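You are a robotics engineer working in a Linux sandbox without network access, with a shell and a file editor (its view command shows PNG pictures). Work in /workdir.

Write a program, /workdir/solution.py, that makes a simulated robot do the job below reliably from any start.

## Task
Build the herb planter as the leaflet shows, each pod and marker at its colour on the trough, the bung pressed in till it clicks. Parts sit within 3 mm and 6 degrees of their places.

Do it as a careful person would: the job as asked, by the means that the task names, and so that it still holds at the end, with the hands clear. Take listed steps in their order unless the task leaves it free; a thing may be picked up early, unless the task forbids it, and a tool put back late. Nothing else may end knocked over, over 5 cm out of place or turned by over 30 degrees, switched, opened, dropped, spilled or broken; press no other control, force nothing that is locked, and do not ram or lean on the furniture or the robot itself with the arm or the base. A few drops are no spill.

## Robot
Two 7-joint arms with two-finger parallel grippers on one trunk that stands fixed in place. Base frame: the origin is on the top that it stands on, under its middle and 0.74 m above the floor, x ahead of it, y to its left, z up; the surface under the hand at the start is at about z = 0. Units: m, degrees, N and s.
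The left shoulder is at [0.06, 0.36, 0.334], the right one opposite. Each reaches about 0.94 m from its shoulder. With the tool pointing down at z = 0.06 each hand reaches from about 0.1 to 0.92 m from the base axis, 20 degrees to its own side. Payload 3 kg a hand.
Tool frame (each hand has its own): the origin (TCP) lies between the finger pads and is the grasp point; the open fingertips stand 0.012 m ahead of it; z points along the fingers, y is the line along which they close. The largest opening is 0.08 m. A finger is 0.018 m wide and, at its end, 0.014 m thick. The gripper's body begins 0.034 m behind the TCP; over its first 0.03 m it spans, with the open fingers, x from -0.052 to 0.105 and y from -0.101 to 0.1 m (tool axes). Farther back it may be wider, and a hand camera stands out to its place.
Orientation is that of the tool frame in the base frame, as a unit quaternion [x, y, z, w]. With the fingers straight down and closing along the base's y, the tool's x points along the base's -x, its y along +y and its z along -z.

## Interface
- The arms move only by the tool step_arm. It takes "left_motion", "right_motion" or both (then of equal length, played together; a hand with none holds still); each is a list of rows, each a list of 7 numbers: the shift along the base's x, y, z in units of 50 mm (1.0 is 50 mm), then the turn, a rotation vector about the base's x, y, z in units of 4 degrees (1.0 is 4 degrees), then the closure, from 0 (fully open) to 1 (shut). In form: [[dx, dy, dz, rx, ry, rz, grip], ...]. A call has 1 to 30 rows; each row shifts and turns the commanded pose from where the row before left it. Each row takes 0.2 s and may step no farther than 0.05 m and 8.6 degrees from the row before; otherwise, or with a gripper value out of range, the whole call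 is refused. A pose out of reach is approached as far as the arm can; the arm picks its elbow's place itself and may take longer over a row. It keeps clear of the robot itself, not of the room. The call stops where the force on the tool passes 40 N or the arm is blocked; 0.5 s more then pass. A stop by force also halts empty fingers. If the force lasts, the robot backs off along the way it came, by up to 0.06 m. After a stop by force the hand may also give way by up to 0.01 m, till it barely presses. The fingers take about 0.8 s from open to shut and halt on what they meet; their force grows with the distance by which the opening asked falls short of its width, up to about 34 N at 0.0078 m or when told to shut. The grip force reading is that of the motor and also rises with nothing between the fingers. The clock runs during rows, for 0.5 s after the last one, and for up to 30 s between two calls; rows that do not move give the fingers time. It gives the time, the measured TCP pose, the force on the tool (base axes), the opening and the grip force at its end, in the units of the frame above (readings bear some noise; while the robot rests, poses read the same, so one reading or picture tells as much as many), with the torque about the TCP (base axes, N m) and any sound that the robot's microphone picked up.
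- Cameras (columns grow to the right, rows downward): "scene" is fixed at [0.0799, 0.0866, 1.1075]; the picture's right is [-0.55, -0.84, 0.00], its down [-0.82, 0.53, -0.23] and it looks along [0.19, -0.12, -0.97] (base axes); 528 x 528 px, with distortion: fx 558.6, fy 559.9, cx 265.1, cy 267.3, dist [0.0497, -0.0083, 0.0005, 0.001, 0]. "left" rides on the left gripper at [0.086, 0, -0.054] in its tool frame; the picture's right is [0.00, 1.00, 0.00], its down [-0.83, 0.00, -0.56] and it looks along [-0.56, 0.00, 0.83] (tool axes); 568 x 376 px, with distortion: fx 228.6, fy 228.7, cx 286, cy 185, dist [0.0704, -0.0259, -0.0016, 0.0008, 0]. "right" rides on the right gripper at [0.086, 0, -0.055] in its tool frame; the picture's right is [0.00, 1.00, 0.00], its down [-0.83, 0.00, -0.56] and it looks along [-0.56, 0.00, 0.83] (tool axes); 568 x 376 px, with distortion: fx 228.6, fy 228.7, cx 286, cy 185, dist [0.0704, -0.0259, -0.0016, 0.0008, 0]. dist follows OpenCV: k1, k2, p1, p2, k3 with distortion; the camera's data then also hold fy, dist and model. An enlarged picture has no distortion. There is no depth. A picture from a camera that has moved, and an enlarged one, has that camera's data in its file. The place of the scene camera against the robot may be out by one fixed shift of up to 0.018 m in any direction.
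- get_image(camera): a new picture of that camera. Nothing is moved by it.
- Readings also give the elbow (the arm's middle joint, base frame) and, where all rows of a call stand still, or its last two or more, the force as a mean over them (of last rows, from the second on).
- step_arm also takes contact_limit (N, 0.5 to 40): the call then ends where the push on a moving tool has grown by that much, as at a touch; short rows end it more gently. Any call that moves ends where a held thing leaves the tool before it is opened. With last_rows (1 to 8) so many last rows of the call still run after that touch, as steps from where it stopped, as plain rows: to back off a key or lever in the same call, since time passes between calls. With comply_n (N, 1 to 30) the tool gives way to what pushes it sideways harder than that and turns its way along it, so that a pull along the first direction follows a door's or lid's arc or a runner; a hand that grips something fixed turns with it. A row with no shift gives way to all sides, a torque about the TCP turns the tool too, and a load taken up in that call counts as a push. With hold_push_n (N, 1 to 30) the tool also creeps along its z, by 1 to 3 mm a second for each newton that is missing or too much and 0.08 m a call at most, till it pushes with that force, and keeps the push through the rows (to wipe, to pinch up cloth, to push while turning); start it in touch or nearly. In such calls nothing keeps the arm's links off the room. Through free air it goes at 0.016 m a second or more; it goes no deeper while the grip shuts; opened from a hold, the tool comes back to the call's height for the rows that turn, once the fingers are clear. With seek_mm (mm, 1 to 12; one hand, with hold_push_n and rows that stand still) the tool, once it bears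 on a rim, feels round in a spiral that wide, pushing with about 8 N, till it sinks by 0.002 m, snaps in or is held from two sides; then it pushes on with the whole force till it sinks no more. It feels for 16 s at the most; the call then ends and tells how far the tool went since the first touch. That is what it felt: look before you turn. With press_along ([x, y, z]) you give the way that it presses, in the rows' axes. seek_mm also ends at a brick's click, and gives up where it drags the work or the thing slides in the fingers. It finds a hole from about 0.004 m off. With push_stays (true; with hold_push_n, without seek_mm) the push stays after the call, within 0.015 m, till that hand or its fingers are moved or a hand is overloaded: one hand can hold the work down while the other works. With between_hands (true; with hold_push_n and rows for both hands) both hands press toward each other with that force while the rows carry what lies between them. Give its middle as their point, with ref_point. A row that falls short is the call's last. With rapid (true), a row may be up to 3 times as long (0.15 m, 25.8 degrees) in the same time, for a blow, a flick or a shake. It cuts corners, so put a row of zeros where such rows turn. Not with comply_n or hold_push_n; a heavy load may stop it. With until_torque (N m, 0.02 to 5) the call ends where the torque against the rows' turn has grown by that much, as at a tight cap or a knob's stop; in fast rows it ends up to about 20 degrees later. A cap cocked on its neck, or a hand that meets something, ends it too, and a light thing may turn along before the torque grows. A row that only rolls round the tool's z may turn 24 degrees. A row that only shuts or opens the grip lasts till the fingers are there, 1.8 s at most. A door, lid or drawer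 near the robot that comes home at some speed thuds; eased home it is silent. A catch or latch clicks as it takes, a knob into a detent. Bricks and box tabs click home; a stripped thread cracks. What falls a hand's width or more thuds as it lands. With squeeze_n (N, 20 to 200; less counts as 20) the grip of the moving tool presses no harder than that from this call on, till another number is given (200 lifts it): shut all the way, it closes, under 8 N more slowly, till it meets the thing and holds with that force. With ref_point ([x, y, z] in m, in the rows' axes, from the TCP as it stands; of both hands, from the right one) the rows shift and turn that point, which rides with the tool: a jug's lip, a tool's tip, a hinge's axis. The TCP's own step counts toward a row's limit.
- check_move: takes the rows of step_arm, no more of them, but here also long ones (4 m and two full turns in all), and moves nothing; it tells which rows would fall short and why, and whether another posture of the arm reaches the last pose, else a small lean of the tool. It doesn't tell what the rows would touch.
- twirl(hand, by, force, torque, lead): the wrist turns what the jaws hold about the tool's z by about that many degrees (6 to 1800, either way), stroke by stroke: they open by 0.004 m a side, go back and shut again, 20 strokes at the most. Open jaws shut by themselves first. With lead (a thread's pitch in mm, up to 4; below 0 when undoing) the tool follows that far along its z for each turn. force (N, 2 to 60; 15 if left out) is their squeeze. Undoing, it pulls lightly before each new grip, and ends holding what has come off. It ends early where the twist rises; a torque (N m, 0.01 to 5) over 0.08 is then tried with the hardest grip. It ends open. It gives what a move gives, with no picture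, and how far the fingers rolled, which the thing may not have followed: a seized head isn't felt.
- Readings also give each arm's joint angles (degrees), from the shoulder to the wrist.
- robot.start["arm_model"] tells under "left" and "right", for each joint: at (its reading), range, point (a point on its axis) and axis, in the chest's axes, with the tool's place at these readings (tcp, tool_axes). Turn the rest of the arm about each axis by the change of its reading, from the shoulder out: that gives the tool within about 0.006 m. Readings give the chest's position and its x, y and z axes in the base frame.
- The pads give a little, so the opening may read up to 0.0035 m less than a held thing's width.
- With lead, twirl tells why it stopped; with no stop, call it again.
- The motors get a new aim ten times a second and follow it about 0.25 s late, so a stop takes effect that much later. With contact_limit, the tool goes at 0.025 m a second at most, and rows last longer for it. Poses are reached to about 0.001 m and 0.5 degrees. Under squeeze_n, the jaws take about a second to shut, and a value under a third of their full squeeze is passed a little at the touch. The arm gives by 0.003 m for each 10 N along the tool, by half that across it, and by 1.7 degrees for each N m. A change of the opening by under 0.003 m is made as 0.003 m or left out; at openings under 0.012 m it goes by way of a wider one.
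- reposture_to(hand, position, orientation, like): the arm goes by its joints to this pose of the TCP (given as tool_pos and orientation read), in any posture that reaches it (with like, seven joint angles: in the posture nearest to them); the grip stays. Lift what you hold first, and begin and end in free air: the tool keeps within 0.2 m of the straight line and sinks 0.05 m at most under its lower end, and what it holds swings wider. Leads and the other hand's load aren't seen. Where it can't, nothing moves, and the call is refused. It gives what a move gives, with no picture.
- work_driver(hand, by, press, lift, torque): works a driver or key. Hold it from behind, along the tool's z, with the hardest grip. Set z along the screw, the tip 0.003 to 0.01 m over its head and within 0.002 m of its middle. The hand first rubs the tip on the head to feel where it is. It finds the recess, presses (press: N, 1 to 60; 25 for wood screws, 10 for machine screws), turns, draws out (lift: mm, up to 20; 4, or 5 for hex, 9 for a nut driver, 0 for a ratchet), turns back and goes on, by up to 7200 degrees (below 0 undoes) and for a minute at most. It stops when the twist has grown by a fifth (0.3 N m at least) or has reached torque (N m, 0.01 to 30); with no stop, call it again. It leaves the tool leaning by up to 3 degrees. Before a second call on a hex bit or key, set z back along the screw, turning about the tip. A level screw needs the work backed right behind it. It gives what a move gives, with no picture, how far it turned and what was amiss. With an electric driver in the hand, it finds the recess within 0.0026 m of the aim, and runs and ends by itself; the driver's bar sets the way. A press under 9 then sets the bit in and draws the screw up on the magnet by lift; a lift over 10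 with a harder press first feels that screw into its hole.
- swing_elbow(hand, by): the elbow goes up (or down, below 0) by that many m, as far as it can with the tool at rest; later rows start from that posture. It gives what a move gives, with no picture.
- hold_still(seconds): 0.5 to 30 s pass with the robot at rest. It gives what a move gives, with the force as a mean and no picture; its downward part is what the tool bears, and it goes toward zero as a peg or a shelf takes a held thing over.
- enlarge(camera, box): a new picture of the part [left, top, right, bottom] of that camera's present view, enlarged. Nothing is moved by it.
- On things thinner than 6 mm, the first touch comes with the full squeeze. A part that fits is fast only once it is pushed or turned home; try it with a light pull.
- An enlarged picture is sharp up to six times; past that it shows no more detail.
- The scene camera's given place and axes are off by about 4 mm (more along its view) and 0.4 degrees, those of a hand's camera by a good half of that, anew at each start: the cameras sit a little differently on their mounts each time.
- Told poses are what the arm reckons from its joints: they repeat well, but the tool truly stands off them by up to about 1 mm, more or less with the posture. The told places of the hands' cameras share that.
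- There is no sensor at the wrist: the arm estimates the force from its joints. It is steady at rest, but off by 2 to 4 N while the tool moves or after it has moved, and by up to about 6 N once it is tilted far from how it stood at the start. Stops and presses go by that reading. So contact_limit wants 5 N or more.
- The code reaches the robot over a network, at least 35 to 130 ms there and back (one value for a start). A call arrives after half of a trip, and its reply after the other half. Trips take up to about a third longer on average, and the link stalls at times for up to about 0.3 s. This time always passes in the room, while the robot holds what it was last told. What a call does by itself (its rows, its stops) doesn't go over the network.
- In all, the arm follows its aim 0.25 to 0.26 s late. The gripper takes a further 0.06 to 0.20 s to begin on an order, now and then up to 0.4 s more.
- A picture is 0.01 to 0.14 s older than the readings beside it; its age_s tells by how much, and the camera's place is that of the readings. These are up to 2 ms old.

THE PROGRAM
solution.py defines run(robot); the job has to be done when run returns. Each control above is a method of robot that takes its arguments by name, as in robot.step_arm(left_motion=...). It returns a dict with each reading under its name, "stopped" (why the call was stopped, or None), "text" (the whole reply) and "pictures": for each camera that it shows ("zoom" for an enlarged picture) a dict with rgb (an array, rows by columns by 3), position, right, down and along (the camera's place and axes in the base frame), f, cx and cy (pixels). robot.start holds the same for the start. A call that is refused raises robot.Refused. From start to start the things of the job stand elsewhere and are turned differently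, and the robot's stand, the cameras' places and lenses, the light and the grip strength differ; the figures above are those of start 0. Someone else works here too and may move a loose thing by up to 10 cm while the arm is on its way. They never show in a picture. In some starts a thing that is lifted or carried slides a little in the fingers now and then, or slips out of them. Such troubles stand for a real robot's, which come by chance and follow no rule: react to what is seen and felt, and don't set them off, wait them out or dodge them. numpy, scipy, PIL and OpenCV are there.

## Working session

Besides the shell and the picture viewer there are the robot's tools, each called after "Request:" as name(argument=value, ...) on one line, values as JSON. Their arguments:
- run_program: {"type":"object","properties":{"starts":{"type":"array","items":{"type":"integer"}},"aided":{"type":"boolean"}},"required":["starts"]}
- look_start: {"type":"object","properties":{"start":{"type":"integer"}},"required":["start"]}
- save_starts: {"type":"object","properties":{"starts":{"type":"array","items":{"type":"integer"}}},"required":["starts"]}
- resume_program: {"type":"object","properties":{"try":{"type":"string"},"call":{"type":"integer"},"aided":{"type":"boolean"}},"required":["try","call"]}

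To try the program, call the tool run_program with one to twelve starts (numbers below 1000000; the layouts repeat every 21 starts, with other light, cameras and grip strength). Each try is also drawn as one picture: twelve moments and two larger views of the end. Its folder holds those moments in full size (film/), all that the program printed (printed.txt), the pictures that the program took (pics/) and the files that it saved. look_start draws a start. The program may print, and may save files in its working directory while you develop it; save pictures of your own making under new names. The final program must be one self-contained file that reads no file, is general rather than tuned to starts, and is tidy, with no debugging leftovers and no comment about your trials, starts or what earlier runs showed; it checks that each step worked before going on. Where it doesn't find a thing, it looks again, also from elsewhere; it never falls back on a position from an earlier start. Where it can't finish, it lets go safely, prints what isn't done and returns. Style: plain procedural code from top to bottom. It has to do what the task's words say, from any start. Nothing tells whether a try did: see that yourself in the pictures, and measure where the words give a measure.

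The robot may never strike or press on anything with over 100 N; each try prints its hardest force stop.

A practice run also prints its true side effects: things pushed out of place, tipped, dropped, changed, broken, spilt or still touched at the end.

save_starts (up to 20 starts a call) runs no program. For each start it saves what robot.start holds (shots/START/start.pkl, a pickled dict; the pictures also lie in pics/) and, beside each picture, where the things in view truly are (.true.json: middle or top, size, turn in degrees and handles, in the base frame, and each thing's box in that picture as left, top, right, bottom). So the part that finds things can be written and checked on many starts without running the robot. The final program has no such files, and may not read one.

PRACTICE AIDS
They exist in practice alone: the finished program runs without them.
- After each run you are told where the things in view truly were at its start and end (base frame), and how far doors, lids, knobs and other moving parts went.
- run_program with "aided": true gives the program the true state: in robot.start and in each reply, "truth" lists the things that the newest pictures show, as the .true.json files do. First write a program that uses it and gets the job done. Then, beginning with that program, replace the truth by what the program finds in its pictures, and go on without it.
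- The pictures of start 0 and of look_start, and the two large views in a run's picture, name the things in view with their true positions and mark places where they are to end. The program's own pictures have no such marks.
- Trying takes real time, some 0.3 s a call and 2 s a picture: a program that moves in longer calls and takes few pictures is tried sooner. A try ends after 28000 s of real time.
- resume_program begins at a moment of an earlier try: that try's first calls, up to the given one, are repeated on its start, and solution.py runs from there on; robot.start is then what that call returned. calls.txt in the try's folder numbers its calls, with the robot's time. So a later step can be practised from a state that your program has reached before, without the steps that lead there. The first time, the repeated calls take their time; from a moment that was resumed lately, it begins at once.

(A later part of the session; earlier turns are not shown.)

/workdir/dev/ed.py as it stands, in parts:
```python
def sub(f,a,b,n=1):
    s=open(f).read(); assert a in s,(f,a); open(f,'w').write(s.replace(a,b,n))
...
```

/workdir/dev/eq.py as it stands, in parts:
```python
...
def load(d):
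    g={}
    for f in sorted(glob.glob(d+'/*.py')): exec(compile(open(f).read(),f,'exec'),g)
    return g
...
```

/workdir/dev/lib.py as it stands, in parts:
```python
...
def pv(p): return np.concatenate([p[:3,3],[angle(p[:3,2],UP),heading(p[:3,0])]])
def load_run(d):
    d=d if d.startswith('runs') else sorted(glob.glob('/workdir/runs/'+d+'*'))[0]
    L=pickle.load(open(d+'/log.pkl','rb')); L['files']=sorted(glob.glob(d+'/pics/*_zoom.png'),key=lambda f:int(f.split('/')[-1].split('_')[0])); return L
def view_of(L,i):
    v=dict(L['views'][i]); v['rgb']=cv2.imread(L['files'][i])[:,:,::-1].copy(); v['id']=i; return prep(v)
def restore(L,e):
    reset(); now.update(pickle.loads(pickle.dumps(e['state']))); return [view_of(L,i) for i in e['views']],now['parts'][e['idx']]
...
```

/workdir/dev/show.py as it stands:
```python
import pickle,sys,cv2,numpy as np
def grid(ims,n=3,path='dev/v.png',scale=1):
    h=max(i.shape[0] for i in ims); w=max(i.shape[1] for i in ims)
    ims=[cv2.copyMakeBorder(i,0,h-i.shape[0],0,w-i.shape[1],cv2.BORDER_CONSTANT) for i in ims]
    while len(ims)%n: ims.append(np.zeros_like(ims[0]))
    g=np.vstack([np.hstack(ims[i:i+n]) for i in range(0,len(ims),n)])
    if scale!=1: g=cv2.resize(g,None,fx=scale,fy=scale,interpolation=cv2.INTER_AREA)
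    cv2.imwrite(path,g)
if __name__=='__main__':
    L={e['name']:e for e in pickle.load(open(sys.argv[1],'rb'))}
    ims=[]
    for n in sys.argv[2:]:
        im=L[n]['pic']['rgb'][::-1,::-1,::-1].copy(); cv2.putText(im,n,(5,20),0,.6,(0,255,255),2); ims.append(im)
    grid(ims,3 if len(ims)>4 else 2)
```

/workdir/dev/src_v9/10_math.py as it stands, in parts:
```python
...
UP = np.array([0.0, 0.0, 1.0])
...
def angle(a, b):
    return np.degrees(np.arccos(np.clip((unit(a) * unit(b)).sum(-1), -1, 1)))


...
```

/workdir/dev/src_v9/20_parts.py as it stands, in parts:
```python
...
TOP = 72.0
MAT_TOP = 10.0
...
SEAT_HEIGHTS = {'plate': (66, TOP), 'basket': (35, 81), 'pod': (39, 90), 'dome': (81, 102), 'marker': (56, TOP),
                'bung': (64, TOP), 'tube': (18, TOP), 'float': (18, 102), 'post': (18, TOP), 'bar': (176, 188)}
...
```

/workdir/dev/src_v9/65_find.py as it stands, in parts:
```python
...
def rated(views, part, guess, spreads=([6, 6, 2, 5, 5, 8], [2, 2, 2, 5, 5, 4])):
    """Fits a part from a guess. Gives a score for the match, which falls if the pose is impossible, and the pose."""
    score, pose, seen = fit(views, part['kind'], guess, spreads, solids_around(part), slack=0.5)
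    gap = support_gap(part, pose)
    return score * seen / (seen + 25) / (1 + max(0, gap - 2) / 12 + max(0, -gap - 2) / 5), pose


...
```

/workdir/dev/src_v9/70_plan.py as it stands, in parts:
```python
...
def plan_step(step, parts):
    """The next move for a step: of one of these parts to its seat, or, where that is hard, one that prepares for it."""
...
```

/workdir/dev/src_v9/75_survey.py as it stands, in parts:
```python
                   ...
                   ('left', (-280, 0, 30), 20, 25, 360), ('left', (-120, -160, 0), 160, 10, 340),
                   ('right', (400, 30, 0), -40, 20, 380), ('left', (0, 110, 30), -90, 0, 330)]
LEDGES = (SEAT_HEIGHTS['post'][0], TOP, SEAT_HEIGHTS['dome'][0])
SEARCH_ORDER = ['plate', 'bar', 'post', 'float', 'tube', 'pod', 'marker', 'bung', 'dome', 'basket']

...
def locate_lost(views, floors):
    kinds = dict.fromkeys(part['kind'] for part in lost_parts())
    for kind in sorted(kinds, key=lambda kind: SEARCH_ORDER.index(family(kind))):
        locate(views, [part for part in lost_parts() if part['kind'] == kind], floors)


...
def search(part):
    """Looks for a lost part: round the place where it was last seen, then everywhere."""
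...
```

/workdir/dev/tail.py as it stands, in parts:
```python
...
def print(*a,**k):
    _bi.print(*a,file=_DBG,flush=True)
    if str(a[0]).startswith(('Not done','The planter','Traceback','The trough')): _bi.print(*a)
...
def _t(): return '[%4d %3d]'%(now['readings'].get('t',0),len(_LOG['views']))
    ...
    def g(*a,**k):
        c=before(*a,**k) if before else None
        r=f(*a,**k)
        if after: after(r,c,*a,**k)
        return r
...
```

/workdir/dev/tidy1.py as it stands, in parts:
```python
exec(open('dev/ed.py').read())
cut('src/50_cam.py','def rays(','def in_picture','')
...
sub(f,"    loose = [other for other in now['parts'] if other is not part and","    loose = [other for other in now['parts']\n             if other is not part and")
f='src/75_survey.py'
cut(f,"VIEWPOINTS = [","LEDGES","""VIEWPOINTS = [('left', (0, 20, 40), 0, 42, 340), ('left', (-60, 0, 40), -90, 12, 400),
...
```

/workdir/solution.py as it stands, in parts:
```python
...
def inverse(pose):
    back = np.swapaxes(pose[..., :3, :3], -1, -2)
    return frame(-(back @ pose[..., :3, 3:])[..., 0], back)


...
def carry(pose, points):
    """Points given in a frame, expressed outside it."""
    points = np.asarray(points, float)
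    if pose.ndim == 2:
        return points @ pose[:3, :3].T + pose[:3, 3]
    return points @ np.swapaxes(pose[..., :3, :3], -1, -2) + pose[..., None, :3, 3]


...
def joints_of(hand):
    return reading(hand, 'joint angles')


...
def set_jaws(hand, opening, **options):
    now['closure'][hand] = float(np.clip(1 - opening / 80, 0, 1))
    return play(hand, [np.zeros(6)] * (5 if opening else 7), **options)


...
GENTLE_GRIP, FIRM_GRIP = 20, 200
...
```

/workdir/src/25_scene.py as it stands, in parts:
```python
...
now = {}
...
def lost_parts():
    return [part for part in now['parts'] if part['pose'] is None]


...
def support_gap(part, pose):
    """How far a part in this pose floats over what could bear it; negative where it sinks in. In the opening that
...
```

```bash
cd /workdir && python3 - <<'EOF'
import pickle,glob,re
for d in sorted(glob.glob('/workdir/runs/0[3-6]*')):
    try: txt=open(d+'/debug.txt').read()
    except: continue
    if 'slipped out' not in txt: continue
    L=pickle.load(open(d+'/log.pkl','rb'))
    F=[(dict(re.findall(r'^(\w+): (.*)$',t,re.M)),t) for n,t,_ in L['events']]
    for k,(f,t) in enumerate(F):
        m=re.search(r'\((left|right) hand\): the held thing left',t)
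        if m:
            h=m.group(1)
            print(d[-12:],[(g['t'],g[h+'_opening'],g[h+'_gripper_force']) for g,_ in F[k-1:k+3] if h+'_opening' in g])
EOF
```

```text
/030_start15 [('549.2', '0.0151', '17.2'), ('550.6', '0.0', '15.2'), ('553.2', '0.0', '15.2'), ('555.5', '0.0', '15.4')]
/030_start15 [('687.0', '0.034', '17.5'), ('688.8', '0.029', '0.0'), ('691.6', '0.0', '2.0'), ('692.3', '0.0', '2.2')]
/030_start18 [('725.3', '0.0341', '17.3'), ('729.4', '0.0221', '0.0'), ('731.9', '0.0', '25.0'), ('734.4', '0.0', '25.0')]
s/030_start2 [('832.8', '0.0195', '18.0'), ('834.6', '0.003', '0.1'), ('835.7', '0.0', '23.1'), ('839.2', '0.0', '23.0')]
s/030_start7 [('222.9', '0.0508', '17.2'), ('224.8', '0.0332', '0.1'), ('226.9', '0.0008', '0.0'), ('227.7', '0.0008', '0.0')]
/031_start16 [('679.4', '0.0193', '19.7'), ('681.6', '0.0', '15.4'), ('683.6', '0.0', '14.5'), ('685.6', '0.0', '14.5')]
s/031_start2 [('697.4', '0.0341', '17.6'), ('699.3', '0.012', '0.1'), ('701.4', '0.0', '6.2'), ('703.4', '0.0', '6.5')]
/032_start21 [('881.4', '0.0315', '42.1'), ('883.1', '0.0', '32.7'), ('885.2', '0.0', '32.4'), ('887.1', '0.0', '32.4')]
/032_start21 [('925.4', '0.0315', '42.6'), ('926.7', '0.0', '23.3'), ('928.7', '0.0', '23.0'), ('930.9', '0.0', '23.9')]
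/032_start22 [('922.4', '0.0317', '28.9'), ('925.0', '0.0', '23.1'), ('927.1', '0.0', '22.4'), ('929.1', '0.0', '22.4')]
/033_start40 [('420.9', '0.0148', '17.3'), ('422.8', '0.0', '22.4'), ('424.9', '0.0', '23.1'), ('427.0', '0.0', '22.9')]
/033_start40 [('932.1', '0.0316', '29.0'), ('933.8', '0.0', '20.9'), ('935.9', '0.0', '21.4'), ('938.0', '0.0', '21.6')]
/035_start56 [('137.5', '0.0498', '18.1'), ('139.7', '0.03', '0.0'), ('141.8', '0.0', '21.4'), ('143.6', '0.0', '20.8')]
/035_start59 [('469.9', '0.0151', '16.5'), ('471.9', '0.0039', '0.0'), ('474.0', '0.0', '20.8'), ('475.8', '0.0', '21.0')]
/035_start60 [('240.2', '0.0499', '15.6'), ('241.9', '0.0301', '0.2'), ('244.0', '0.0', '14.1'), ('245.8', '0.0', '14.1')]
/035_start71 [('741.1', '0.0265', '41.2'), ('743.4', '0.0', '32.3'), ('745.5', '0.0', '31.7'), ('747.4', '0.0', '32.2')]
042_start121 [('99.2', '0.023', '20.2'), ('101.2', '0.0074', '0.0'), ('103.3', '0.0', '32.3'), ('105.9', '0.0', '32.3')]
042_start121 [('279.7', '0.0511', '19.5'), ('281.2', '0.0425', '0.1'), ('283.3', '0.0', '18.0'), ('285.1', '0.0', '18.6')]
042_start121 [('343.1', '0.0499', '19.8'), ('346.0', '0.0194', '0.1'), ('348.1', '0.0', '1.7'), ('349.9', '0.0', '1.9')]
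042_start121 [('859.4', '0.0266', '39.8'), ('861.0', '0.0', '0.1'), ('863.1', '0.0', '30.8'), ('864.9', '0.0', '31.1')]
057_start139 [('476.1', '0.0151', '19.6'), ('478.2', '0.0', '19.5'), ('480.3', '0.0', '18.7'), ('482.1', '0.0', '19.2')]
057_start141 [('256.3', '0.0498', '18.9'), ('258.2', '0.0342', '0.1'), ('260.3', '0.0', '16.6'), ('262.1', '0.0', '16.6')]
057_start141 [('351.3', '0.0508', '19.2'), ('353.3', '0.0343', '0.0'), ('355.4', '0.0', '16.2'), ('357.2', '0.0', '16.4')]
057_start143 [('691.1', '0.0264', '33.0'), ('692.5', '0.0', '26.1'), ('694.5', '0.0', '26.1'), ('696.5', '0.0', '26.2')]
060_start155 [('280.9', '0.0508', '18.2'), ('282.8', '0.0342', '0.0'), ('284.9', '0.0', '16.6'), ('286.6', '0.0', '17.0')]
060_start158 [('1179.2', '0.0066', '34.3'), ('1182.1', '0.0', '26.3'), ('1184.1', '0.0', '26.5'), ('1186.1', '0.0', '26.5')]
060_start172 [('515.2', '0.015', '18.2'), ('517.8', '0.0', '21.8'), ('519.9', '0.0', '21.5'), ('521.8', '0.0', '21.8')]
060_start172 [('588.4', '0.015', '18.6'), ('590.5', '0.0', '21.0'), ('592.6', '0.0', '21.5'), ('594.0', '0.0', '21.3')]
```

```bash
cd /workdir && export OMP_NUM_THREADS=1 OPENBLAS_NUM_THREADS=1 && cat > dev/t172b.py <<'EOF'
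exec(open('dev/lib.py').read())
L=load_run('runs/060_start172')
e=[e for e in L['fits'] if e['tag']=='confirm' and e['views'][-1]==92][0]
for n in (4,8,16):
  for floors in (LEDGES,(18,31,45,58,72,81),(22,34,46,58,70,81)):
    restore(L,e)
    V=[view_of(L,i) for i in range(93,93+n)]
    t=time.time()
    locate_lost(V,floors)
    p=[p for p in now['parts'] if p['kind']=='dome' and p['last pose'] is not None and p['seat'] is None][0]
    print(n,floors,None if p['pose'] is None else (pv(p['pose']),rated(V,p,p['pose'])[0],support_gap(p,p['pose'])),'%.0fs'%(time.time()-t))
EOF
python3 dev/t172b.py
```

```text
4 (18, 72.0, 81) None 16s
4 (18, 31, 45, 58, 72, 81) (array([387.11,  46.08,  83.84,  94.73,   2.62]), np.float64(0.46439825903075943), np.float32(-0.73310786)) 4s
4 (22, 34, 46, 58, 70, 81) (array([387.04,  46.  ,  84.19,  95.04,   2.68]), np.float64(0.46257263618617095), np.float32(-0.6649092)) 4s
8 (18, 72.0, 81) None 24s
8 (18, 31, 45, 58, 72, 81) (array([386.8 ,  46.08,  85.68,  95.3 ,   2.4 ]), np.float64(0.4116769825627561), np.float32(-0.45240846)) 5s
8 (22, 34, 46, 58, 70, 81) (array([386.8 ,  46.08,  85.68,  95.3 ,   2.4 ]), np.float64(0.4116769825627561), np.float32(-0.45240846)) 5s
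16 (18, 72.0, 81) None 26s
16 (18, 31, 45, 58, 72, 81) (array([386.65,  47.21,  84.29,  94.93,   2.67]), np.float64(0.4342518374758092), np.float32(-0.927825)) 5s
16 (22, 34, 46, 58, 70, 81) (array([386.65,  47.21,  84.29,  94.93,   2.67]), np.float64(0.4342518374758092), np.float32(-0.927825)) 5s
```

```bash
cd /workdir && export OMP_NUM_THREADS=1 OPENBLAS_NUM_THREADS=1 && cat dev/replan.py && python3 - <<'EOF'
exec(open('dev/ed.py').read())
sub('src/75_survey.py',"LEDGES = (SEAT_HEIGHTS['post'][0], TOP, SEAT_HEIGHTS['dome'][0])\n","")
sub('src/75_survey.py',"SEARCH_ORDER =","# The heights at which a fallen part is sought: in the trough, wedged beside it, on it and on the plate.\nLEDGES = (SEAT_HEIGHTS['post'][0], 31, 45, 58, TOP, SEAT_HEIGHTS['dome'][0])\nSEARCH_ORDER =")
sub('src/75_survey.py',"('left', (0, 110, 30), -90, 0, 330)]\n","('left', (0, 110, 30), -90, 0, 330)]\n\n")
EOF
sed -n 1,16p src/75_survey.py
```

```text
exec(open('/workdir/dev/lib.py').read())
import re,os
best={}
for d in sorted(glob.glob('runs/04[0-2]_*')+glob.glob('runs/03[3-9]_*')+glob.glob('runs/057_*')):
    if os.path.exists(d+'/log.pkl'): best[int(d.split('start')[1])%21]=d
for lay in range(int(sys.argv[1]),21,2):
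    d=best[lay]; L=pickle.load(open(d+'/log.pkl','rb')); out=[]; seen=set()
    old=[int(x) for x in re.findall(r'== .*? cost (\d+)',open(d+'/debug.txt').read())]; costs=[]
    for step,s,H in L['saves']:
        now.clear(); now.update(pickle.loads(s)); SEAT_HEIGHTS.update(H)
        parts=[p for p in now['parts'] if p['kind']==step['kind'] and p['seat'] is None and p['pose'] is not None]
        if not parts or any(p['seat'] and p['seat']['kind']==step['kind'] and p['seat']['place']==step['place'] for p in now['parts']): continue
        r=plan_step(step,parts)
        if r: costs.append(r['cost'])
        if r is None or r['cost']>36 or not r['goal']['step']: out.append('%s %s'%(step['kind'],'NONE' if r is None else '%s %.0f%s'%(r['hand'][0],r['cost'],'' if r['goal']['step'] else ' STAGE '+r['part']['kind'])))
    print(lay,d[5:],'mean %.1f (was %.1f, max %d)'%(np.mean(costs),np.mean(old),max(old)),out,flush=True)
# ---------------------------------------------------------------- looking round

# The hand, the point that it looks at (in the mat's frame), and the bearing, slant and distance of its view.
VIEWPOINTS = [('left', (0, 20, 40), 0, 42, 340), ('left', (-60, 0, 40), -90, 12, 400),
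              ('left', (-200, -30, 40), 180, 15, 390), ('right', (250, 0, 40), 0, 25, 400),
              ('right', (290, 0, 40), 70, 8, 420), ('right', (40, 0, 40), 100, 30, 380),
              ('right', (230, -20, 40), 180, 15, 400)]
MORE_VIEWPOINTS = [('right', (0, -50, 30), 15, 45, 300), ('right', (150, -170, 0), -150, 10, 340),
                   ('left', (-280, 0, 30), 20, 25, 360), ('left', (-120, -160, 0), 160, 10, 340),
                   ('right', (400, 30, 0), -40, 20, 380), ('left', (0, 110, 30), -90, 0, 330)]

# The heights at which a fallen part is sought: in the trough, wedged beside it, on it and on the plate.
LEDGES = (SEAT_HEIGHTS['post'][0], 31, 45, 58, TOP, SEAT_HEIGHTS['dome'][0])
SEARCH_ORDER = ['plate', 'bar', 'post', 'float', 'tube', 'pod', 'marker', 'bung', 'dome', 'basket']
```

```bash
cd /workdir && export OMP_NUM_THREADS=1 OPENBLAS_NUM_THREADS=1 && cat > dev/t172c.py <<'EOF'
exec(open('dev/lib.py').read())
L=load_run('runs/060_start172')
for k,(step,s,H) in enumerate(L['saves']):
    now.clear(); now.update(pickle.loads(s))
    if step['kind']=='dome' and 590<now['readings']['t']<600: last=k
step,s,H=L['saves'][last]
now.clear(); now.update(pickle.loads(s)); now['ruled out']=[]
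V=[view_of(L,i) for i in range(93,97)]
locate_lost(V,LEDGES)
p=[p for p in now['parts'] if p['kind']=='dome' and p['last pose'] is not None and p['seat'] is None][0]
print(pv(p['pose']),step)
t=time.time()
r=plan_step(step,[p])
print(time.time()-t)
print(r and (r['hand'],r['cost'],r['hold']['width'],angle(r['tool'][:3,2],-UP),r['goal']['step']))
# second search: the seat is filled
for k,(step,s,H) in enumerate(L['saves']):
    now.clear(); now.update(pickle.loads(s))
    if step['kind']=='dome' and 880<now['readings']['t']<895: last=k
step,s,H=L['saves'][last]
now.clear(); now.update(pickle.loads(s)); now['ruled out']=[]
V=[view_of(L,i) for i in range(134,138)]
p=lost_parts()[0]
locate_lost(V,(0,MAT_TOP)); print(p['pose'] is not None and pv(p['pose']))
if p['pose'] is None: locate_lost(V,LEDGES); print(p['pose'] is not None and pv(p['pose']))
EOF
python3 dev/t172c.py
```

```text
[387.11  46.08  83.84  94.73   2.62] {'kind': 'dome', 'place': (0.0, 8), 'spare': False, 'goes': 3}
1.012467861175537
('right', np.float64(31.105682779338174), 16, np.float64(44.47835230596535), {'kind': 'dome', 'place': (0.0, 8), 'spare': False, 'goes': 3})
False
[386.89  46.11  84.59  95.21   2.77]
```

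```bash
cd /workdir && export OMP_NUM_THREADS=1 OPENBLAS_NUM_THREADS=1 && cat dev/build.sh dev/sum.sh && cat > dev/drop.py <<'EOF'

# ======== practice only: lets go of parts in mid-carry to exercise the recovery
_DOOM={'rng':None,'next':None}
_take0=take
def take(plan):
    if _DOOM['rng'] is None: _DOOM['rng']=np.random.default_rng(int(1e4*abs(np.sum(now['robot'].start['left_joint angles']))+1e6*abs(now['robot'].start['right_tool_pos'][0])))
    _take0(plan)
    _DOOM['next']=_DOOM['rng'].choice([0,1,_DOOM['rng'].random(),_DOOM['rng'].random()]) if _DOOM['rng'].random()<0.15 else None
_swing0=swing
def swing(hand,joints,splits=5):
    if now['held'][hand] and _DOOM['next'] is not None and splits==5:
        f,_DOOM['next']=_DOOM['next'],None
        if f>0: _swing0(hand,joints_of(hand)+f*(joints-joints_of(hand)),4)
        p=now['held'][hand]
        print(_t(),'INJECTED DROP',p['kind'],'%.2f'%f,p['pose'][:3,3],carry(inverse(now['trough']),p['pose'][:3,3]))
        set_jaws(hand,p['width']+6); set_jaws(hand,0,squeeze_n=GENTLE_GRIP)
    return _swing0(hand,joints,splits)
EOF
python3 dev/lint.py; dev/build.sh dev/tail.py dev/drop.py; tail -n 3 solution.py
```

```text
#!/bin/bash
# usage: build.sh [extra files]  -> solution.py
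cd /workdir
python3 - "$@" <<'P'
import glob,sys
s='\n\n'.join(open(f).read() for f in sorted(glob.glob('src/*.py')))
for f in sys.argv[1:]: s+=open(f).read()
open('solution.py','w').write(s)
compile(s,'solution.py','exec'); print(len(s.splitlines()),'lines')
P
#!/bin/bash
# anomalies of runs
for d in "$@"; do f=$d/debug.txt; [ -f $f ] || f=$d/printed.txt; echo "--- $d"; grep -E "Setback|SLID|examine|STAGE|NO PLAN|search|found|regain|set down|glide|reposture|push moved|OFF|limit|left the tool|thud|Error|out of reach|LOST|Not done" $f | grep -v "push moved .* 30\.\|F .* 29\.\|F .* 30\." | cut -c1-${W:-170}; done
unused arg _photo c
unused arg _note r
unused arg _note c
unused arg _survey c
unused arg _cred c
unused arg _cred views
unused arg _cred pose
unused arg _stood c
unused arg _lih r
unused arg _sink c
unused arg _play r
unused arg _play rows
unused arg _marg c
unused arg _marg h
unused arg _marg ends
unused arg _marg sc
['s pose with its middle over a spot and its lowest point at the spot', 'joint angles', 'orientation', 'left the tool', 'has slipped out of the fingers', 'measured', 'down', 'along', 'position', 'zoom', 'tinge', 'cholesky', 's pose together with how each hand', 's pose in the part', 'the trough is nowhere to be seen', 'is not where it was', 'the trough was not where it had been', 's place for the plate', 'the plate has caught on the rim', 'has been set down as it was held', 'snap', 'click', 'the bung cannot be reached', 'the bung has not clicked home', 'does not show at its seat', 'cannot be taken as it seems to lie', 'does not go home', 'photograph', 'stopped in', 'stops so far', 'the force on the tool changed by as much as was asked', 'touch', 'note', 'survey failed', 'world', 'credible', 'refit', 'grounded', 'take', 'off', 'at', 'sink', 'play', 'fit',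 'outdoes', 'examine', 'confirm', 'set down', 'regain', 'end', 'wb', 'glide', 'reposture', 'saves']
over120 20 over130 18 (350, 2400)
2484 lines
        print(_t(),'INJECTED DROP',p['kind'],'%.2f'%f,p['pose'][:3,3],carry(inverse(now['trough']),p['pose'][:3,3]))
        set_jaws(hand,p['width']+6); set_jaws(hand,0,squeeze_n=GENTLE_GRIP)
    return _swing0(hand,joints,splits)
```

Request:
run_program(starts=[300,301,302,303,304,305,306,307,308,309])

```text
start 300: the program ran to its end; ended at 1534 s after 717 calls; force stops 0; side effects: none; picture: runs/061_start300/film.png
truly, at the start (base frame, m): herb planter trough middle [0.289, -0.176, 0.041], turned -87.0 degrees; pot plate middle [0.157, -0.114, 0.018], turned -88.0 degrees; pot basket middle [0.186, -0.359, 0.038], turned 76.0 degrees; seedling dome middle [0.22, -0.564, 0.037], turned -2.0 degrees; basil pod middle [0.26, 0.048, 0.042], turned -87.0 degrees; basil marker middle [0.222, 0.111, 0.034], turned -87.0 degrees; pot basket middle [0.3, -0.41, 0.038], turned -87.0 degrees; seedling dome middle [0.305, -0.505, 0.037], turned -87.0 degrees; thyme pod middle [0.405, 0.064, 0.042], turned -14.0 degrees; thyme marker middle [0.277, 0.114, 0.034], turned -87.0 degrees; pot basket middle [0.439, -0.386, 0.038], turned -69.0 degrees; seedling dome middle [0.413, -0.538, 0.037], turned -24.0 degrees; chives pod middle [0.185, 0.044, 0.042], turned -87.0 degrees; chives marker middle [0.167, 0.109, 0.034], turned -87.0 degrees; gauge tube middle [0.179, 0.174, 0.052], turned -87.0 degrees; level float middle [0.244, 0.178, 0.06], turned -87.0 degrees
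truly, at the end (base frame, m): herb planter trough middle [0.289, -0.175, 0.041], turned -87.0 degrees; pot plate middle [0.297, -0.175, 0.074], turned -87.0 degrees; pot basket middle [0.3, -0.241, 0.063], turned 78.0 degrees; seedling dome middle [0.297, -0.175, 0.108], turned 82.0 degrees; basil pod middle [0.294, -0.109, 0.071], turned -117.0 degrees; basil marker middle [0.247, -0.111, 0.079], turned 92.0 degrees; pot basket middle [0.297, -0.175, 0.063], turned -68.0 degrees; seedling dome middle [0.3, -0.24, 0.108], turned -19.0 degrees; thyme pod middle [0.298, -0.175, 0.071], turned -54.0 degrees; thyme marker middle [0.25, -0.178, 0.079], turned -87.0 degrees; pot basket middle [0.294, -0.11, 0.063], turned -54.0 degrees; seedling dome middle [0.294, -0.109, 0.108], turned 7.0 degrees; chives pod middle [0.3, -0.24, 0.071], turned -40.0 degrees; chives marker middle [0.253, -0.243, 0.079], turned -87.0 degrees; gauge tube middle [0.265, -0.298, 0.06], turned 102.0 degrees; level float middle [0.265, -0.297, 0.068], turned -28.0 degrees
The planter is built.

start 301: the program ran to its end; ended at 935 s after 499 calls; force stops 0; side effects: none; picture: runs/061_start301/film.png
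truly, at the start (base frame, m): herb planter trough middle [0.362, -0.143, 0.041], turned -90.0 degrees; pot plate middle [0.221, -0.165, 0.018], turned 65.0 degrees; pot basket middle [0.289, -0.375, 0.038], turned -102.0 degrees; seedling dome middle [0.264, -0.526, 0.037], turned 123.0 degrees; basil pod middle [0.344, 0.082, 0.042], turned -90.0 degrees; basil marker middle [0.309, 0.147, 0.034], turned -90.0 degrees; pot basket middle [0.362, -0.378, 0.038], turned -90.0 degrees; seedling dome middle [0.37, -0.493, 0.037], turned 17.0 degrees; thyme pod middle [0.464, 0.086, 0.042], turned -157.0 degrees; thyme marker middle [0.364, 0.147, 0.034], turned -90.0 degrees; pot basket middle [0.493, -0.393, 0.038], turned 94.0 degrees; seedling dome middle [0.529, -0.495, 0.033], turned 140.0 degrees; chives pod middle [0.248, 0.01, 0.042], turned -27.0 degrees; chives marker middle [0.254, 0.147, 0.034], turned -90.0 degrees; gauge tube middle [0.269, 0.212, 0.052], turned -90.0 degrees; level float middle [0.334, 0.212, 0.06], turned -90.0 degrees
truly, at the end (base frame, m): herb planter trough middle [0.362, -0.143, 0.041], turned -90.0 degrees; pot plate middle [0.37, -0.143, 0.074], turned 90.0 degrees; pot basket middle [0.369, -0.209, 0.063], turned -57.0 degrees; seedling dome middle [0.369, -0.209, 0.108], turned 5.0 degrees; basil pod middle [0.37, -0.077, 0.071], turned -125.0 degrees; basil marker middle [0.322, -0.077, 0.079], turned -90.0 degrees; pot basket middle [0.37, -0.143, 0.063], turned -44.0 degrees; seedling dome middle [0.37, -0.143, 0.108], turned 82.0 degrees; thyme pod middle [0.37, -0.143, 0.071], turned 154.0 degrees; thyme marker middle [0.323, -0.144, 0.079], turned -90.0 degrees; pot basket middle [0.37, -0.077, 0.063], turned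 120.0 degrees; seedling dome middle [0.369, -0.076, 0.108], turned -146.0 degrees; chives pod middle [0.37, -0.208, 0.071], turned 21.0 degrees; chives marker middle [0.323, -0.209, 0.079], turned -90.0 degrees; gauge tube middle [0.333, -0.264, 0.06], turned 50.0 degrees; level float middle [0.333, -0.264, 0.068], turned 155.0 degrees
The planter is built.

start 302: the program ran to its end; ended at 2051 s after 792 calls; force stops 0; side effects: none; picture: runs/061_start302/film.png
truly, at the start (base frame, m): herb planter trough middle [0.354, -0.04, 0.041], turned -87.0 degrees; pot plate middle [0.24, -0.046, 0.018], turned -87.0 degrees; pot basket middle [0.263, -0.272, 0.038], turned -34.0 degrees; seedling dome middle [0.227, -0.433, 0.033], turned 88.0 degrees; basil pod middle [0.288, 0.164, 0.042], turned -133.0 degrees; basil marker middle [0.285, 0.247, 0.034], turned -87.0 degrees; pot basket middle [0.376, -0.298, 0.038], turned 88.0 degrees; seedling dome middle [0.371, -0.408, 0.037], turned -134.0 degrees; thyme pod middle [0.473, 0.17, 0.042], turned 17.0 degrees; thyme marker middle [0.34, 0.25, 0.034], turned -87.0 degrees; pot basket middle [0.457, -0.27, 0.038], turned -87.0 degrees; seedling dome middle [0.495, -0.399, 0.037], turned -59.0 degrees; chives pod middle [0.226, 0.124, 0.042], turned 90.0 degrees; chives marker middle [0.23, 0.244, 0.034], turned -87.0 degrees; gauge tube middle [0.241, 0.309, 0.052], turned -87.0 degrees; level float middle [0.306, 0.313, 0.06], turned -87.0 degrees
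truly, at the end (base frame, m): herb planter trough middle [0.353, -0.039, 0.041], turned -87.0 degrees; pot plate middle [0.361, -0.038, 0.074], turned -87.0 degrees; pot basket middle [0.365, -0.104, 0.063], turned -23.0 degrees; seedling dome middle [0.365, -0.104, 0.108], turned 123.0 degrees; basil pod middle [0.357, 0.028, 0.071], turned -155.0 degrees; basil marker middle [0.311, -0.019, 0.074], turned 167.0 degrees; pot basket middle [0.362, -0.038, 0.063], turned 110.0 degrees; seedling dome middle [0.362, -0.037, 0.108], turned -31.0 degrees; thyme pod middle [0.361, -0.038, 0.071], turned 28.0 degrees; thyme marker middle [0.34, 0.25, 0.034], turned -87.0 degrees; pot basket middle [0.358, 0.028, 0.063], turned -40.0 degrees; seedling dome middle [0.359, 0.028, 0.108], turned -11.0 degrees; chives pod middle [0.365, -0.105, 0.071], turned 44.0 degrees; chives marker middle [0.23, 0.244, 0.034], turned -87.0 degrees; gauge tube middle [0.241, 0.309, 0.052], turned -87.0 degrees; level float middle [0.306, 0.313, 0.06], turned -87.0 degrees
Not done: green marker, purple marker, yellow marker, bung, tube, float, post, post, bar.

start 303: the program ran to its end; ended at 1162 s after 606 calls; force stops 0; side effects: none; picture: runs/061_start303/film.png
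truly, at the start (base frame, m): herb planter trough middle [0.362, -0.175, 0.041], turned -89.0 degrees; pot plate middle [0.248, -0.177, 0.018], turned -89.0 degrees; pot basket middle [0.181, -0.42, 0.022], turned -41.0 degrees; seedling dome middle [0.284, -0.525, 0.037], turned -95.0 degrees; basil pod middle [0.341, 0.05, 0.042], turned -89.0 degrees; basil marker middle [0.305, 0.114, 0.034], turned -89.0 degrees; pot basket middle [0.351, -0.409, 0.038], turned -129.0 degrees; seedling dome middle [0.366, -0.547, 0.037], turned -8.0 degrees; thyme pod middle [0.469, 0.028, 0.042], turned 80.0 degrees; thyme marker middle [0.36, 0.115, 0.034], turned -89.0 degrees; pot basket middle [0.456, -0.409, 0.038], turned -89.0 degrees; seedling dome middle [0.515, -0.523, 0.037], turned 16.0 degrees; chives pod middle [0.17, -0.035, 0.016], turned -92.0 degrees; chives marker middle [0.25, 0.114, 0.034], turned -89.0 degrees; gauge tube middle [0.265, 0.179, 0.052], turned -89.0 degrees; level float middle [0.33, 0.18, 0.06], turned -89.0 degrees
truly, at the end (base frame, m): herb planter trough middle [0.361, -0.175, 0.041], turned -89.0 degrees; pot plate middle [0.37, -0.174, 0.074], turned -89.0 degrees; pot basket middle [0.371, -0.24, 0.063], turned 107.0 degrees; seedling dome middle [0.371, -0.241, 0.108], turned -40.0 degrees; basil pod middle [0.369, -0.109, 0.071], turned -114.0 degrees; basil marker middle [0.321, -0.109, 0.079], turned -89.0 degrees; pot basket middle [0.37, -0.175, 0.063], turned -76.0 degrees; seedling dome middle [0.37, -0.174, 0.108], turned 25.0 degrees; thyme pod middle [0.37, -0.175, 0.071], turned 52.0 degrees; thyme marker middle [0.322, -0.176, 0.079], turned -90.0 degrees; pot basket middle [0.369, -0.108, 0.063], turned -63.0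 degrees; seedling dome middle [0.369, -0.108, 0.108], turned 55.0 degrees; chives pod middle [0.371, -0.241, 0.071], turned -168.0 degrees; chives marker middle [0.323, -0.242, 0.079], turned -89.0 degrees; gauge tube middle [0.334, -0.296, 0.06], turned 32.0 degrees; level float middle [0.334, -0.296, 0.068], turned 143.0 degrees
The planter is built.

start 304: the program ran to its end; ended at 2778 s after 1105 calls; force stops 0; side effects: none; picture: runs/061_start304/film.png
truly, at the start (base frame, m): herb planter trough middle [0.347, -0.116, 0.041], turned -90.0 degrees; pot plate middle [0.233, -0.117, 0.018], turned -90.0 degrees; pot basket middle [0.239, -0.363, 0.038], turned 128.0 degrees; seedling dome middle [0.227, -0.492, 0.037], turned 91.0 degrees; basil pod middle [0.284, 0.081, 0.042], turned 3.0 degrees; basil marker middle [0.291, 0.173, 0.034], turned -90.0 degrees; pot basket middle [0.348, -0.351, 0.038], turned -90.0 degrees; seedling dome middle [0.351, -0.483, 0.037], turned -179.0 degrees; thyme pod middle [0.456, 0.106, 0.042], turned -67.0 degrees; thyme marker middle [0.346, 0.174, 0.034], turned -90.0 degrees; pot basket middle [0.44, -0.35, 0.038], turned -90.0 degrees; seedling dome middle [0.45, -0.471, 0.037], turned 64.0 degrees; chives pod middle [0.201, 0.02, 0.042], turned 105.0 degrees; chives marker middle [0.236, 0.173, 0.034], turned -90.0 degrees; gauge tube middle [0.251, 0.238, 0.052], turned -90.0 degrees; level float middle [0.316, 0.238, 0.06], turned -90.0 degrees
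truly, at the end (base frame, m): herb planter trough middle [0.346, -0.117, 0.041], turned -90.0 degrees; pot plate middle [0.354, -0.116, 0.074], turned -90.0 degrees; pot basket middle [0.354, -0.117, 0.063], turned -170.0 degrees; seedling dome middle [0.355, -0.116, 0.108], turned 40.0 degrees; basil pod middle [0.354, -0.051, 0.071], turned -26.0 degrees; basil marker middle [0.307, -0.051, 0.079], turned -90.0 degrees; pot basket middle [0.355, -0.183, 0.063], turned -86.0 degrees; seedling dome middle [0.355, -0.183, 0.108], turned 37.0 degrees; thyme pod middle [0.354, -0.116, 0.071], turned -101.0 degrees; thyme marker middle [0.308, -0.117, 0.079], turned -89.0 degrees; pot basket middle [0.355, -0.05, 0.063], turned -28.0 degrees; seedling dome middle [0.355, -0.05, 0.108], turned 152.0 degrees; chives pod middle [0.354, -0.182, 0.071], turned 151.0 degrees; chives marker middle [0.332, 0.022, 0.074], turned -2.0 degrees; gauge tube middle [0.251, 0.238, 0.052], turned -90.0 degrees; level float middle [0.316, 0.238, 0.06], turned -90.0 degrees
Not done: yellow marker, bung, tube, float, post, post, bar.

start 305: the program ran to its end; ended at 2966 s after 1188 calls; force stops 0; side effects: none; picture: runs/061_start305/film.png
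truly, at the start (base frame, m): herb planter trough middle [0.352, -0.138, 0.041], turned -88.0 degrees; pot plate middle [0.238, -0.142, 0.018], turned -88.0 degrees; pot basket middle [0.195, -0.36, 0.032], turned 68.0 degrees; basil pod middle [0.326, 0.086, 0.042], turned -88.0 degrees; basil marker middle [0.289, 0.15, 0.034], turned -88.0 degrees; pot basket middle [0.36, -0.373, 0.038], turned -88.0 degrees; seedling dome middle [0.328, -0.45, 0.037], turned 167.0 degrees; thyme pod middle [0.487, 0.135, 0.042], turned -33.0 degrees; thyme marker middle [0.344, 0.152, 0.034], turned -88.0 degrees; pot basket middle [0.448, -0.349, 0.038], turned 30.0 degrees; seedling dome middle [0.491, -0.464, 0.037], turned -177.0 degrees; chives pod middle [0.239, 0.047, 0.042], turned 84.0 degrees; chives marker middle [0.234, 0.148, 0.034], turned -88.0 degrees; gauge tube middle [0.247, 0.214, 0.052], turned -88.0 degrees; level float middle [0.312, 0.216, 0.06], turned -88.0 degrees; lamp post middle [0.414, 0.155, 0.095], turned -88.0 degrees
truly, at the end (base frame, m): herb planter trough middle [0.352, -0.137, 0.041], turned -88.0 degrees; pot plate middle [0.359, -0.137, 0.074], turned -88.0 degrees; pot basket middle [0.362, -0.203, 0.063], turned -138.0 degrees; seedling dome middle [0.362, -0.204, 0.108], turned 32.0 degrees; basil pod middle [0.358, -0.071, 0.071], turned -120.0 degrees; basil marker middle [0.31, -0.073, 0.079], turned -88.0 degrees; pot basket middle [0.358, -0.07, 0.063], turned -77.0 degrees; seedling dome middle [0.36, -0.135, 0.108], turned -142.0 degrees; thyme pod middle [0.36, -0.137, 0.071], turned -104.0 degrees; thyme marker middle [0.313, -0.138, 0.079], turned -88.0 degrees; pot basket middle [0.36, -0.136, 0.063], turned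 -74.0 degrees; seedling dome middle [0.358, -0.071, 0.108], turned -102.0 degrees; chives pod middle [0.363, -0.203, 0.071], turned 118.0 degrees; chives marker middle [0.315, -0.204, 0.079], turned 92.0 degrees; gauge tube middle [0.454, -0.163, 0.02], turned 73.0 degrees; level float middle [0.312, 0.216, 0.06], turned -88.0 degrees
Not done: tube, float, post, post, bar.

start 306: the program ran to its end; ended at 1421 s after 665 calls; force stops 0; side effects: none; picture: runs/061_start306/film.png
truly, at the start (base frame, m): herb planter trough middle [0.31, -0.137, 0.041], turned -90.0 degrees; pot plate middle [0.154, -0.081, 0.017], turned -111.0 degrees; pot basket middle [0.216, -0.372, 0.038], turned -90.0 degrees; seedling dome middle [0.173, -0.494, 0.037], turned -143.0 degrees; basil pod middle [0.258, 0.097, 0.042], turned 166.0 degrees; basil marker middle [0.257, 0.153, 0.034], turned -90.0 degrees; pot basket middle [0.308, -0.372, 0.038], turned -90.0 degrees; seedling dome middle [0.293, -0.51, 0.037], turned -44.0 degrees; thyme pod middle [0.417, 0.093, 0.042], turned 3.0 degrees; thyme marker middle [0.312, 0.153, 0.034], turned -90.0 degrees; pot basket middle [0.422, -0.348, 0.038], turned 10.0 degrees; seedling dome middle [0.443, -0.544, 0.032], turned -10.0 degrees; chives pod middle [0.112, 0.122, 0.016], turned 89.0 degrees; chives marker middle [0.202, 0.153, 0.034], turned -90.0 degrees; gauge tube middle [0.217, 0.218, 0.052], turned -90.0 degrees; level float middle [0.282, 0.218, 0.06], turned -90.0 degrees
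truly, at the end (base frame, m): herb planter trough middle [0.309, -0.136, 0.041], turned -90.0 degrees; pot plate middle [0.317, -0.136, 0.074], turned -90.0 degrees; pot basket middle [0.317, -0.202, 0.063], turned -13.0 degrees; seedling dome middle [0.318, -0.202, 0.108], turned -62.0 degrees; basil pod middle [0.317, -0.07, 0.071], turned 150.0 degrees; basil marker middle [0.27, -0.07, 0.079], turned -90.0 degrees; pot basket middle [0.317, -0.137, 0.063], turned -72.0 degrees; seedling dome middle [0.317, -0.136, 0.108], turned 41.0 degrees; thyme pod middle [0.317, -0.136, 0.071], turned -41.0 degrees; thyme marker middle [0.27, -0.137, 0.079], turned -90.0 degrees; pot basket middle [0.317, -0.071, 0.063], turned 75.0 degrees; seedling dome middle [0.318, -0.07, 0.108], turned 106.0 degrees; chives pod middle [0.318, -0.202, 0.071], turned 85.0 degrees; chives marker middle [0.27, -0.203, 0.079], turned -90.0 degrees; gauge tube middle [0.279, -0.257, 0.06], turned -136.0 degrees; level float middle [0.279, -0.258, 0.068], turned -29.0 degrees
The planter is built.

start 307: the program ran to its end; ended at 4796 s after 1579 calls; force stops 0; side effects: none; picture: runs/061_start307/film.png
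truly, at the start (base frame, m): herb planter trough middle [0.355, -0.123, 0.041], turned -89.0 degrees; pot plate middle [0.241, -0.126, 0.018], turned -89.0 degrees; pot basket middle [0.267, -0.36, 0.038], turned -89.0 degrees; seedling dome middle [0.236, -0.446, 0.037], turned 128.0 degrees; basil pod middle [0.367, 0.11, 0.042], turned -114.0 degrees; basil marker middle [0.295, 0.166, 0.034], turned -89.0 degrees; pot basket middle [0.359, -0.358, 0.038], turned -89.0 degrees; thyme pod middle [0.434, 0.127, 0.042], turned 77.0 degrees; thyme marker middle [0.35, 0.167, 0.034], turned -89.0 degrees; pot basket middle [0.468, -0.334, 0.038], turned 159.0 degrees; chives pod middle [0.22, 0.045, 0.042], turned 150.0 degrees; chives marker middle [0.24, 0.164, 0.034], turned -89.0 degrees; gauge tube middle [0.254, 0.23, 0.052], turned -89.0 degrees; level float middle [0.319, 0.231, 0.06], turned -89.0 degrees; lamp post middle [0.42, 0.168, 0.095], turned -89.0 degrees; lamp post middle [0.419, 0.233, 0.095], turned -89.0 degrees
truly, at the end (base frame, m): herb planter trough middle [0.355, -0.123, 0.041], turned -89.0 degrees; pot plate middle [0.363, -0.123, 0.074], turned -89.0 degrees; pot basket middle [0.364, -0.189, 0.063], turned -49.0 degrees; seedling dome middle [0.27, -0.265, 0.035], turned -24.0 degrees; basil pod middle [0.362, -0.056, 0.071], turned -81.0 degrees; basil marker middle [0.295, 0.166, 0.034], turned -89.0 degrees; pot basket middle [0.363, -0.122, 0.063], turned -41.0 degrees; seedling dome middle [0.362, -0.122, 0.108], turned 139.0 degrees; thyme pod middle [0.363, -0.121, 0.071], turned 26.0 degrees; thyme marker middle [0.35, 0.167, 0.034], turned -89.0 degrees; pot basket middle [0.361, -0.057, 0.063], turned -155.0 degrees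; seedling dome middle [0.362, -0.056, 0.108], turned 9.0 degrees; chives pod middle [0.364, -0.19, 0.071], turned 149.0 degrees; chives marker middle [0.24, 0.164, 0.034], turned -89.0 degrees; gauge tube middle [0.254, 0.23, 0.052], turned -89.0 degrees; level float middle [0.319, 0.231, 0.06], turned -89.0 degrees
Not done: dome, green marker, purple marker, yellow marker, bung, tube, float, post, post, bar.

start 308: the program ran to its end; ended at 1148 s after 567 calls; force stops 0; side effects: none; picture: runs/061_start308/film.png
truly, at the start (base frame, m): herb planter trough middle [0.364, -0.124, 0.041], turned -89.0 degrees; pot plate middle [0.224, -0.118, 0.018], turned 70.0 degrees; pot basket middle [0.27, -0.339, 0.038], turned 84.0 degrees; seedling dome middle [0.218, -0.512, 0.032], turned -157.0 degrees; basil pod middle [0.343, 0.101, 0.042], turned -89.0 degrees; basil marker middle [0.308, 0.165, 0.034], turned -89.0 degrees; pot basket middle [0.262, -0.418, 0.038], turned -11.0 degrees; seedling dome middle [0.349, -0.46, 0.037], turned -58.0 degrees; thyme pod middle [0.418, 0.102, 0.042], turned -89.0 degrees; thyme marker middle [0.363, 0.166, 0.034], turned -89.0 degrees; pot basket middle [0.492, -0.341, 0.038], turned 175.0 degrees; seedling dome middle [0.407, -0.343, 0.037], turned -70.0 degrees; chives pod middle [0.171, 0.071, 0.017], turned 104.0 degrees; chives marker middle [0.253, 0.165, 0.034], turned -89.0 degrees; gauge tube middle [0.267, 0.23, 0.052], turned -89.0 degrees; level float middle [0.332, 0.231, 0.06], turned -89.0 degrees
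truly, at the end (base frame, m): herb planter trough middle [0.364, -0.124, 0.041], turned -89.0 degrees; pot plate middle [0.372, -0.124, 0.074], turned 91.0 degrees; pot basket middle [0.372, -0.125, 0.063], turned 122.0 degrees; seedling dome middle [0.373, -0.19, 0.108], turned -74.0 degrees; basil pod middle [0.37, -0.058, 0.071], turned -108.0 degrees; basil marker middle [0.324, -0.059, 0.079], turned -89.0 degrees; pot basket middle [0.373, -0.19, 0.063], turned 63.0 degrees; seedling dome middle [0.372, -0.124, 0.108], turned 0.0 degrees; thyme pod middle [0.371, -0.124, 0.071], turned -149.0 degrees; thyme marker middle [0.325, -0.125, 0.079], turned -89.0 degrees; pot basket middle [0.371, -0.058, 0.063], turned -121.0 degrees; seedling dome middle [0.37, -0.058, 0.108], turned -23.0 degrees; chives pod middle [0.373, -0.19, 0.071], turned 51.0 degrees; chives marker middle [0.326, -0.19, 0.079], turned -90.0 degrees; gauge tube middle [0.336, -0.245, 0.06], turned 102.0 degrees; level float middle [0.336, -0.246, 0.068], turned -15.0 degrees
The planter is built.

start 309: the program ran to its end; ended at 1205 s after 626 calls; force stops 0; side effects: none; picture: runs/061_start309/film.png
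truly, at the start (base frame, m): herb planter trough middle [0.329, -0.171, 0.041], turned -92.0 degrees; pot plate middle [0.215, -0.166, 0.018], turned -92.0 degrees; pot basket middle [0.218, -0.421, 0.038], turned 64.0 degrees; seedling dome middle [0.231, -0.533, 0.037], turned 91.0 degrees; basil pod middle [0.32, 0.055, 0.042], turned -92.0 degrees; basil marker middle [0.287, 0.121, 0.034], turned -92.0 degrees; pot basket middle [0.344, -0.436, 0.038], turned -58.0 degrees; seedling dome middle [0.437, -0.476, 0.037], turned 111.0 degrees; thyme pod middle [0.459, 0.097, 0.042], turned 124.0 degrees; thyme marker middle [0.342, 0.119, 0.034], turned -92.0 degrees; pot basket middle [0.461, -0.394, 0.038], turned -88.0 degrees; seedling dome middle [0.459, -0.575, 0.032], turned 164.0 degrees; chives pod middle [0.204, 0.055, 0.042], turned -6.0 degrees; chives marker middle [0.232, 0.123, 0.034], turned -92.0 degrees; gauge tube middle [0.25, 0.187, 0.052], turned -92.0 degrees; level float middle [0.315, 0.185, 0.06], turned -92.0 degrees
truly, at the end (base frame, m): herb planter trough middle [0.328, -0.171, 0.041], turned -92.0 degrees; pot plate middle [0.336, -0.171, 0.074], turned -92.0 degrees; pot basket middle [0.334, -0.237, 0.063], turned 73.0 degrees; seedling dome middle [0.334, -0.237, 0.108], turned 167.0 degrees; basil pod middle [0.339, -0.105, 0.071], turned -126.0 degrees; basil marker middle [0.292, -0.103, 0.079], turned -92.0 degrees; pot basket middle [0.337, -0.171, 0.063], turned 2.0 degrees; seedling dome middle [0.337, -0.17, 0.108], turned 176.0 degrees; thyme pod middle [0.337, -0.171, 0.071], turned -176.0 degrees; thyme marker middle [0.29, -0.17, 0.079], turned -92.0 degrees; pot basket middle [0.339, -0.106, 0.063], turned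 -44.0 degrees; seedling dome middle [0.339, -0.105, 0.108], turned 145.0 degrees; chives pod middle [0.334, -0.237, 0.071], turned 53.0 degrees; chives marker middle [0.287, -0.236, 0.079], turned -92.0 degrees; gauge tube middle [0.294, -0.291, 0.06], turned 121.0 degrees; level float middle [0.294, -0.291, 0.068], turned 158.0 degrees
The planter is built.
```

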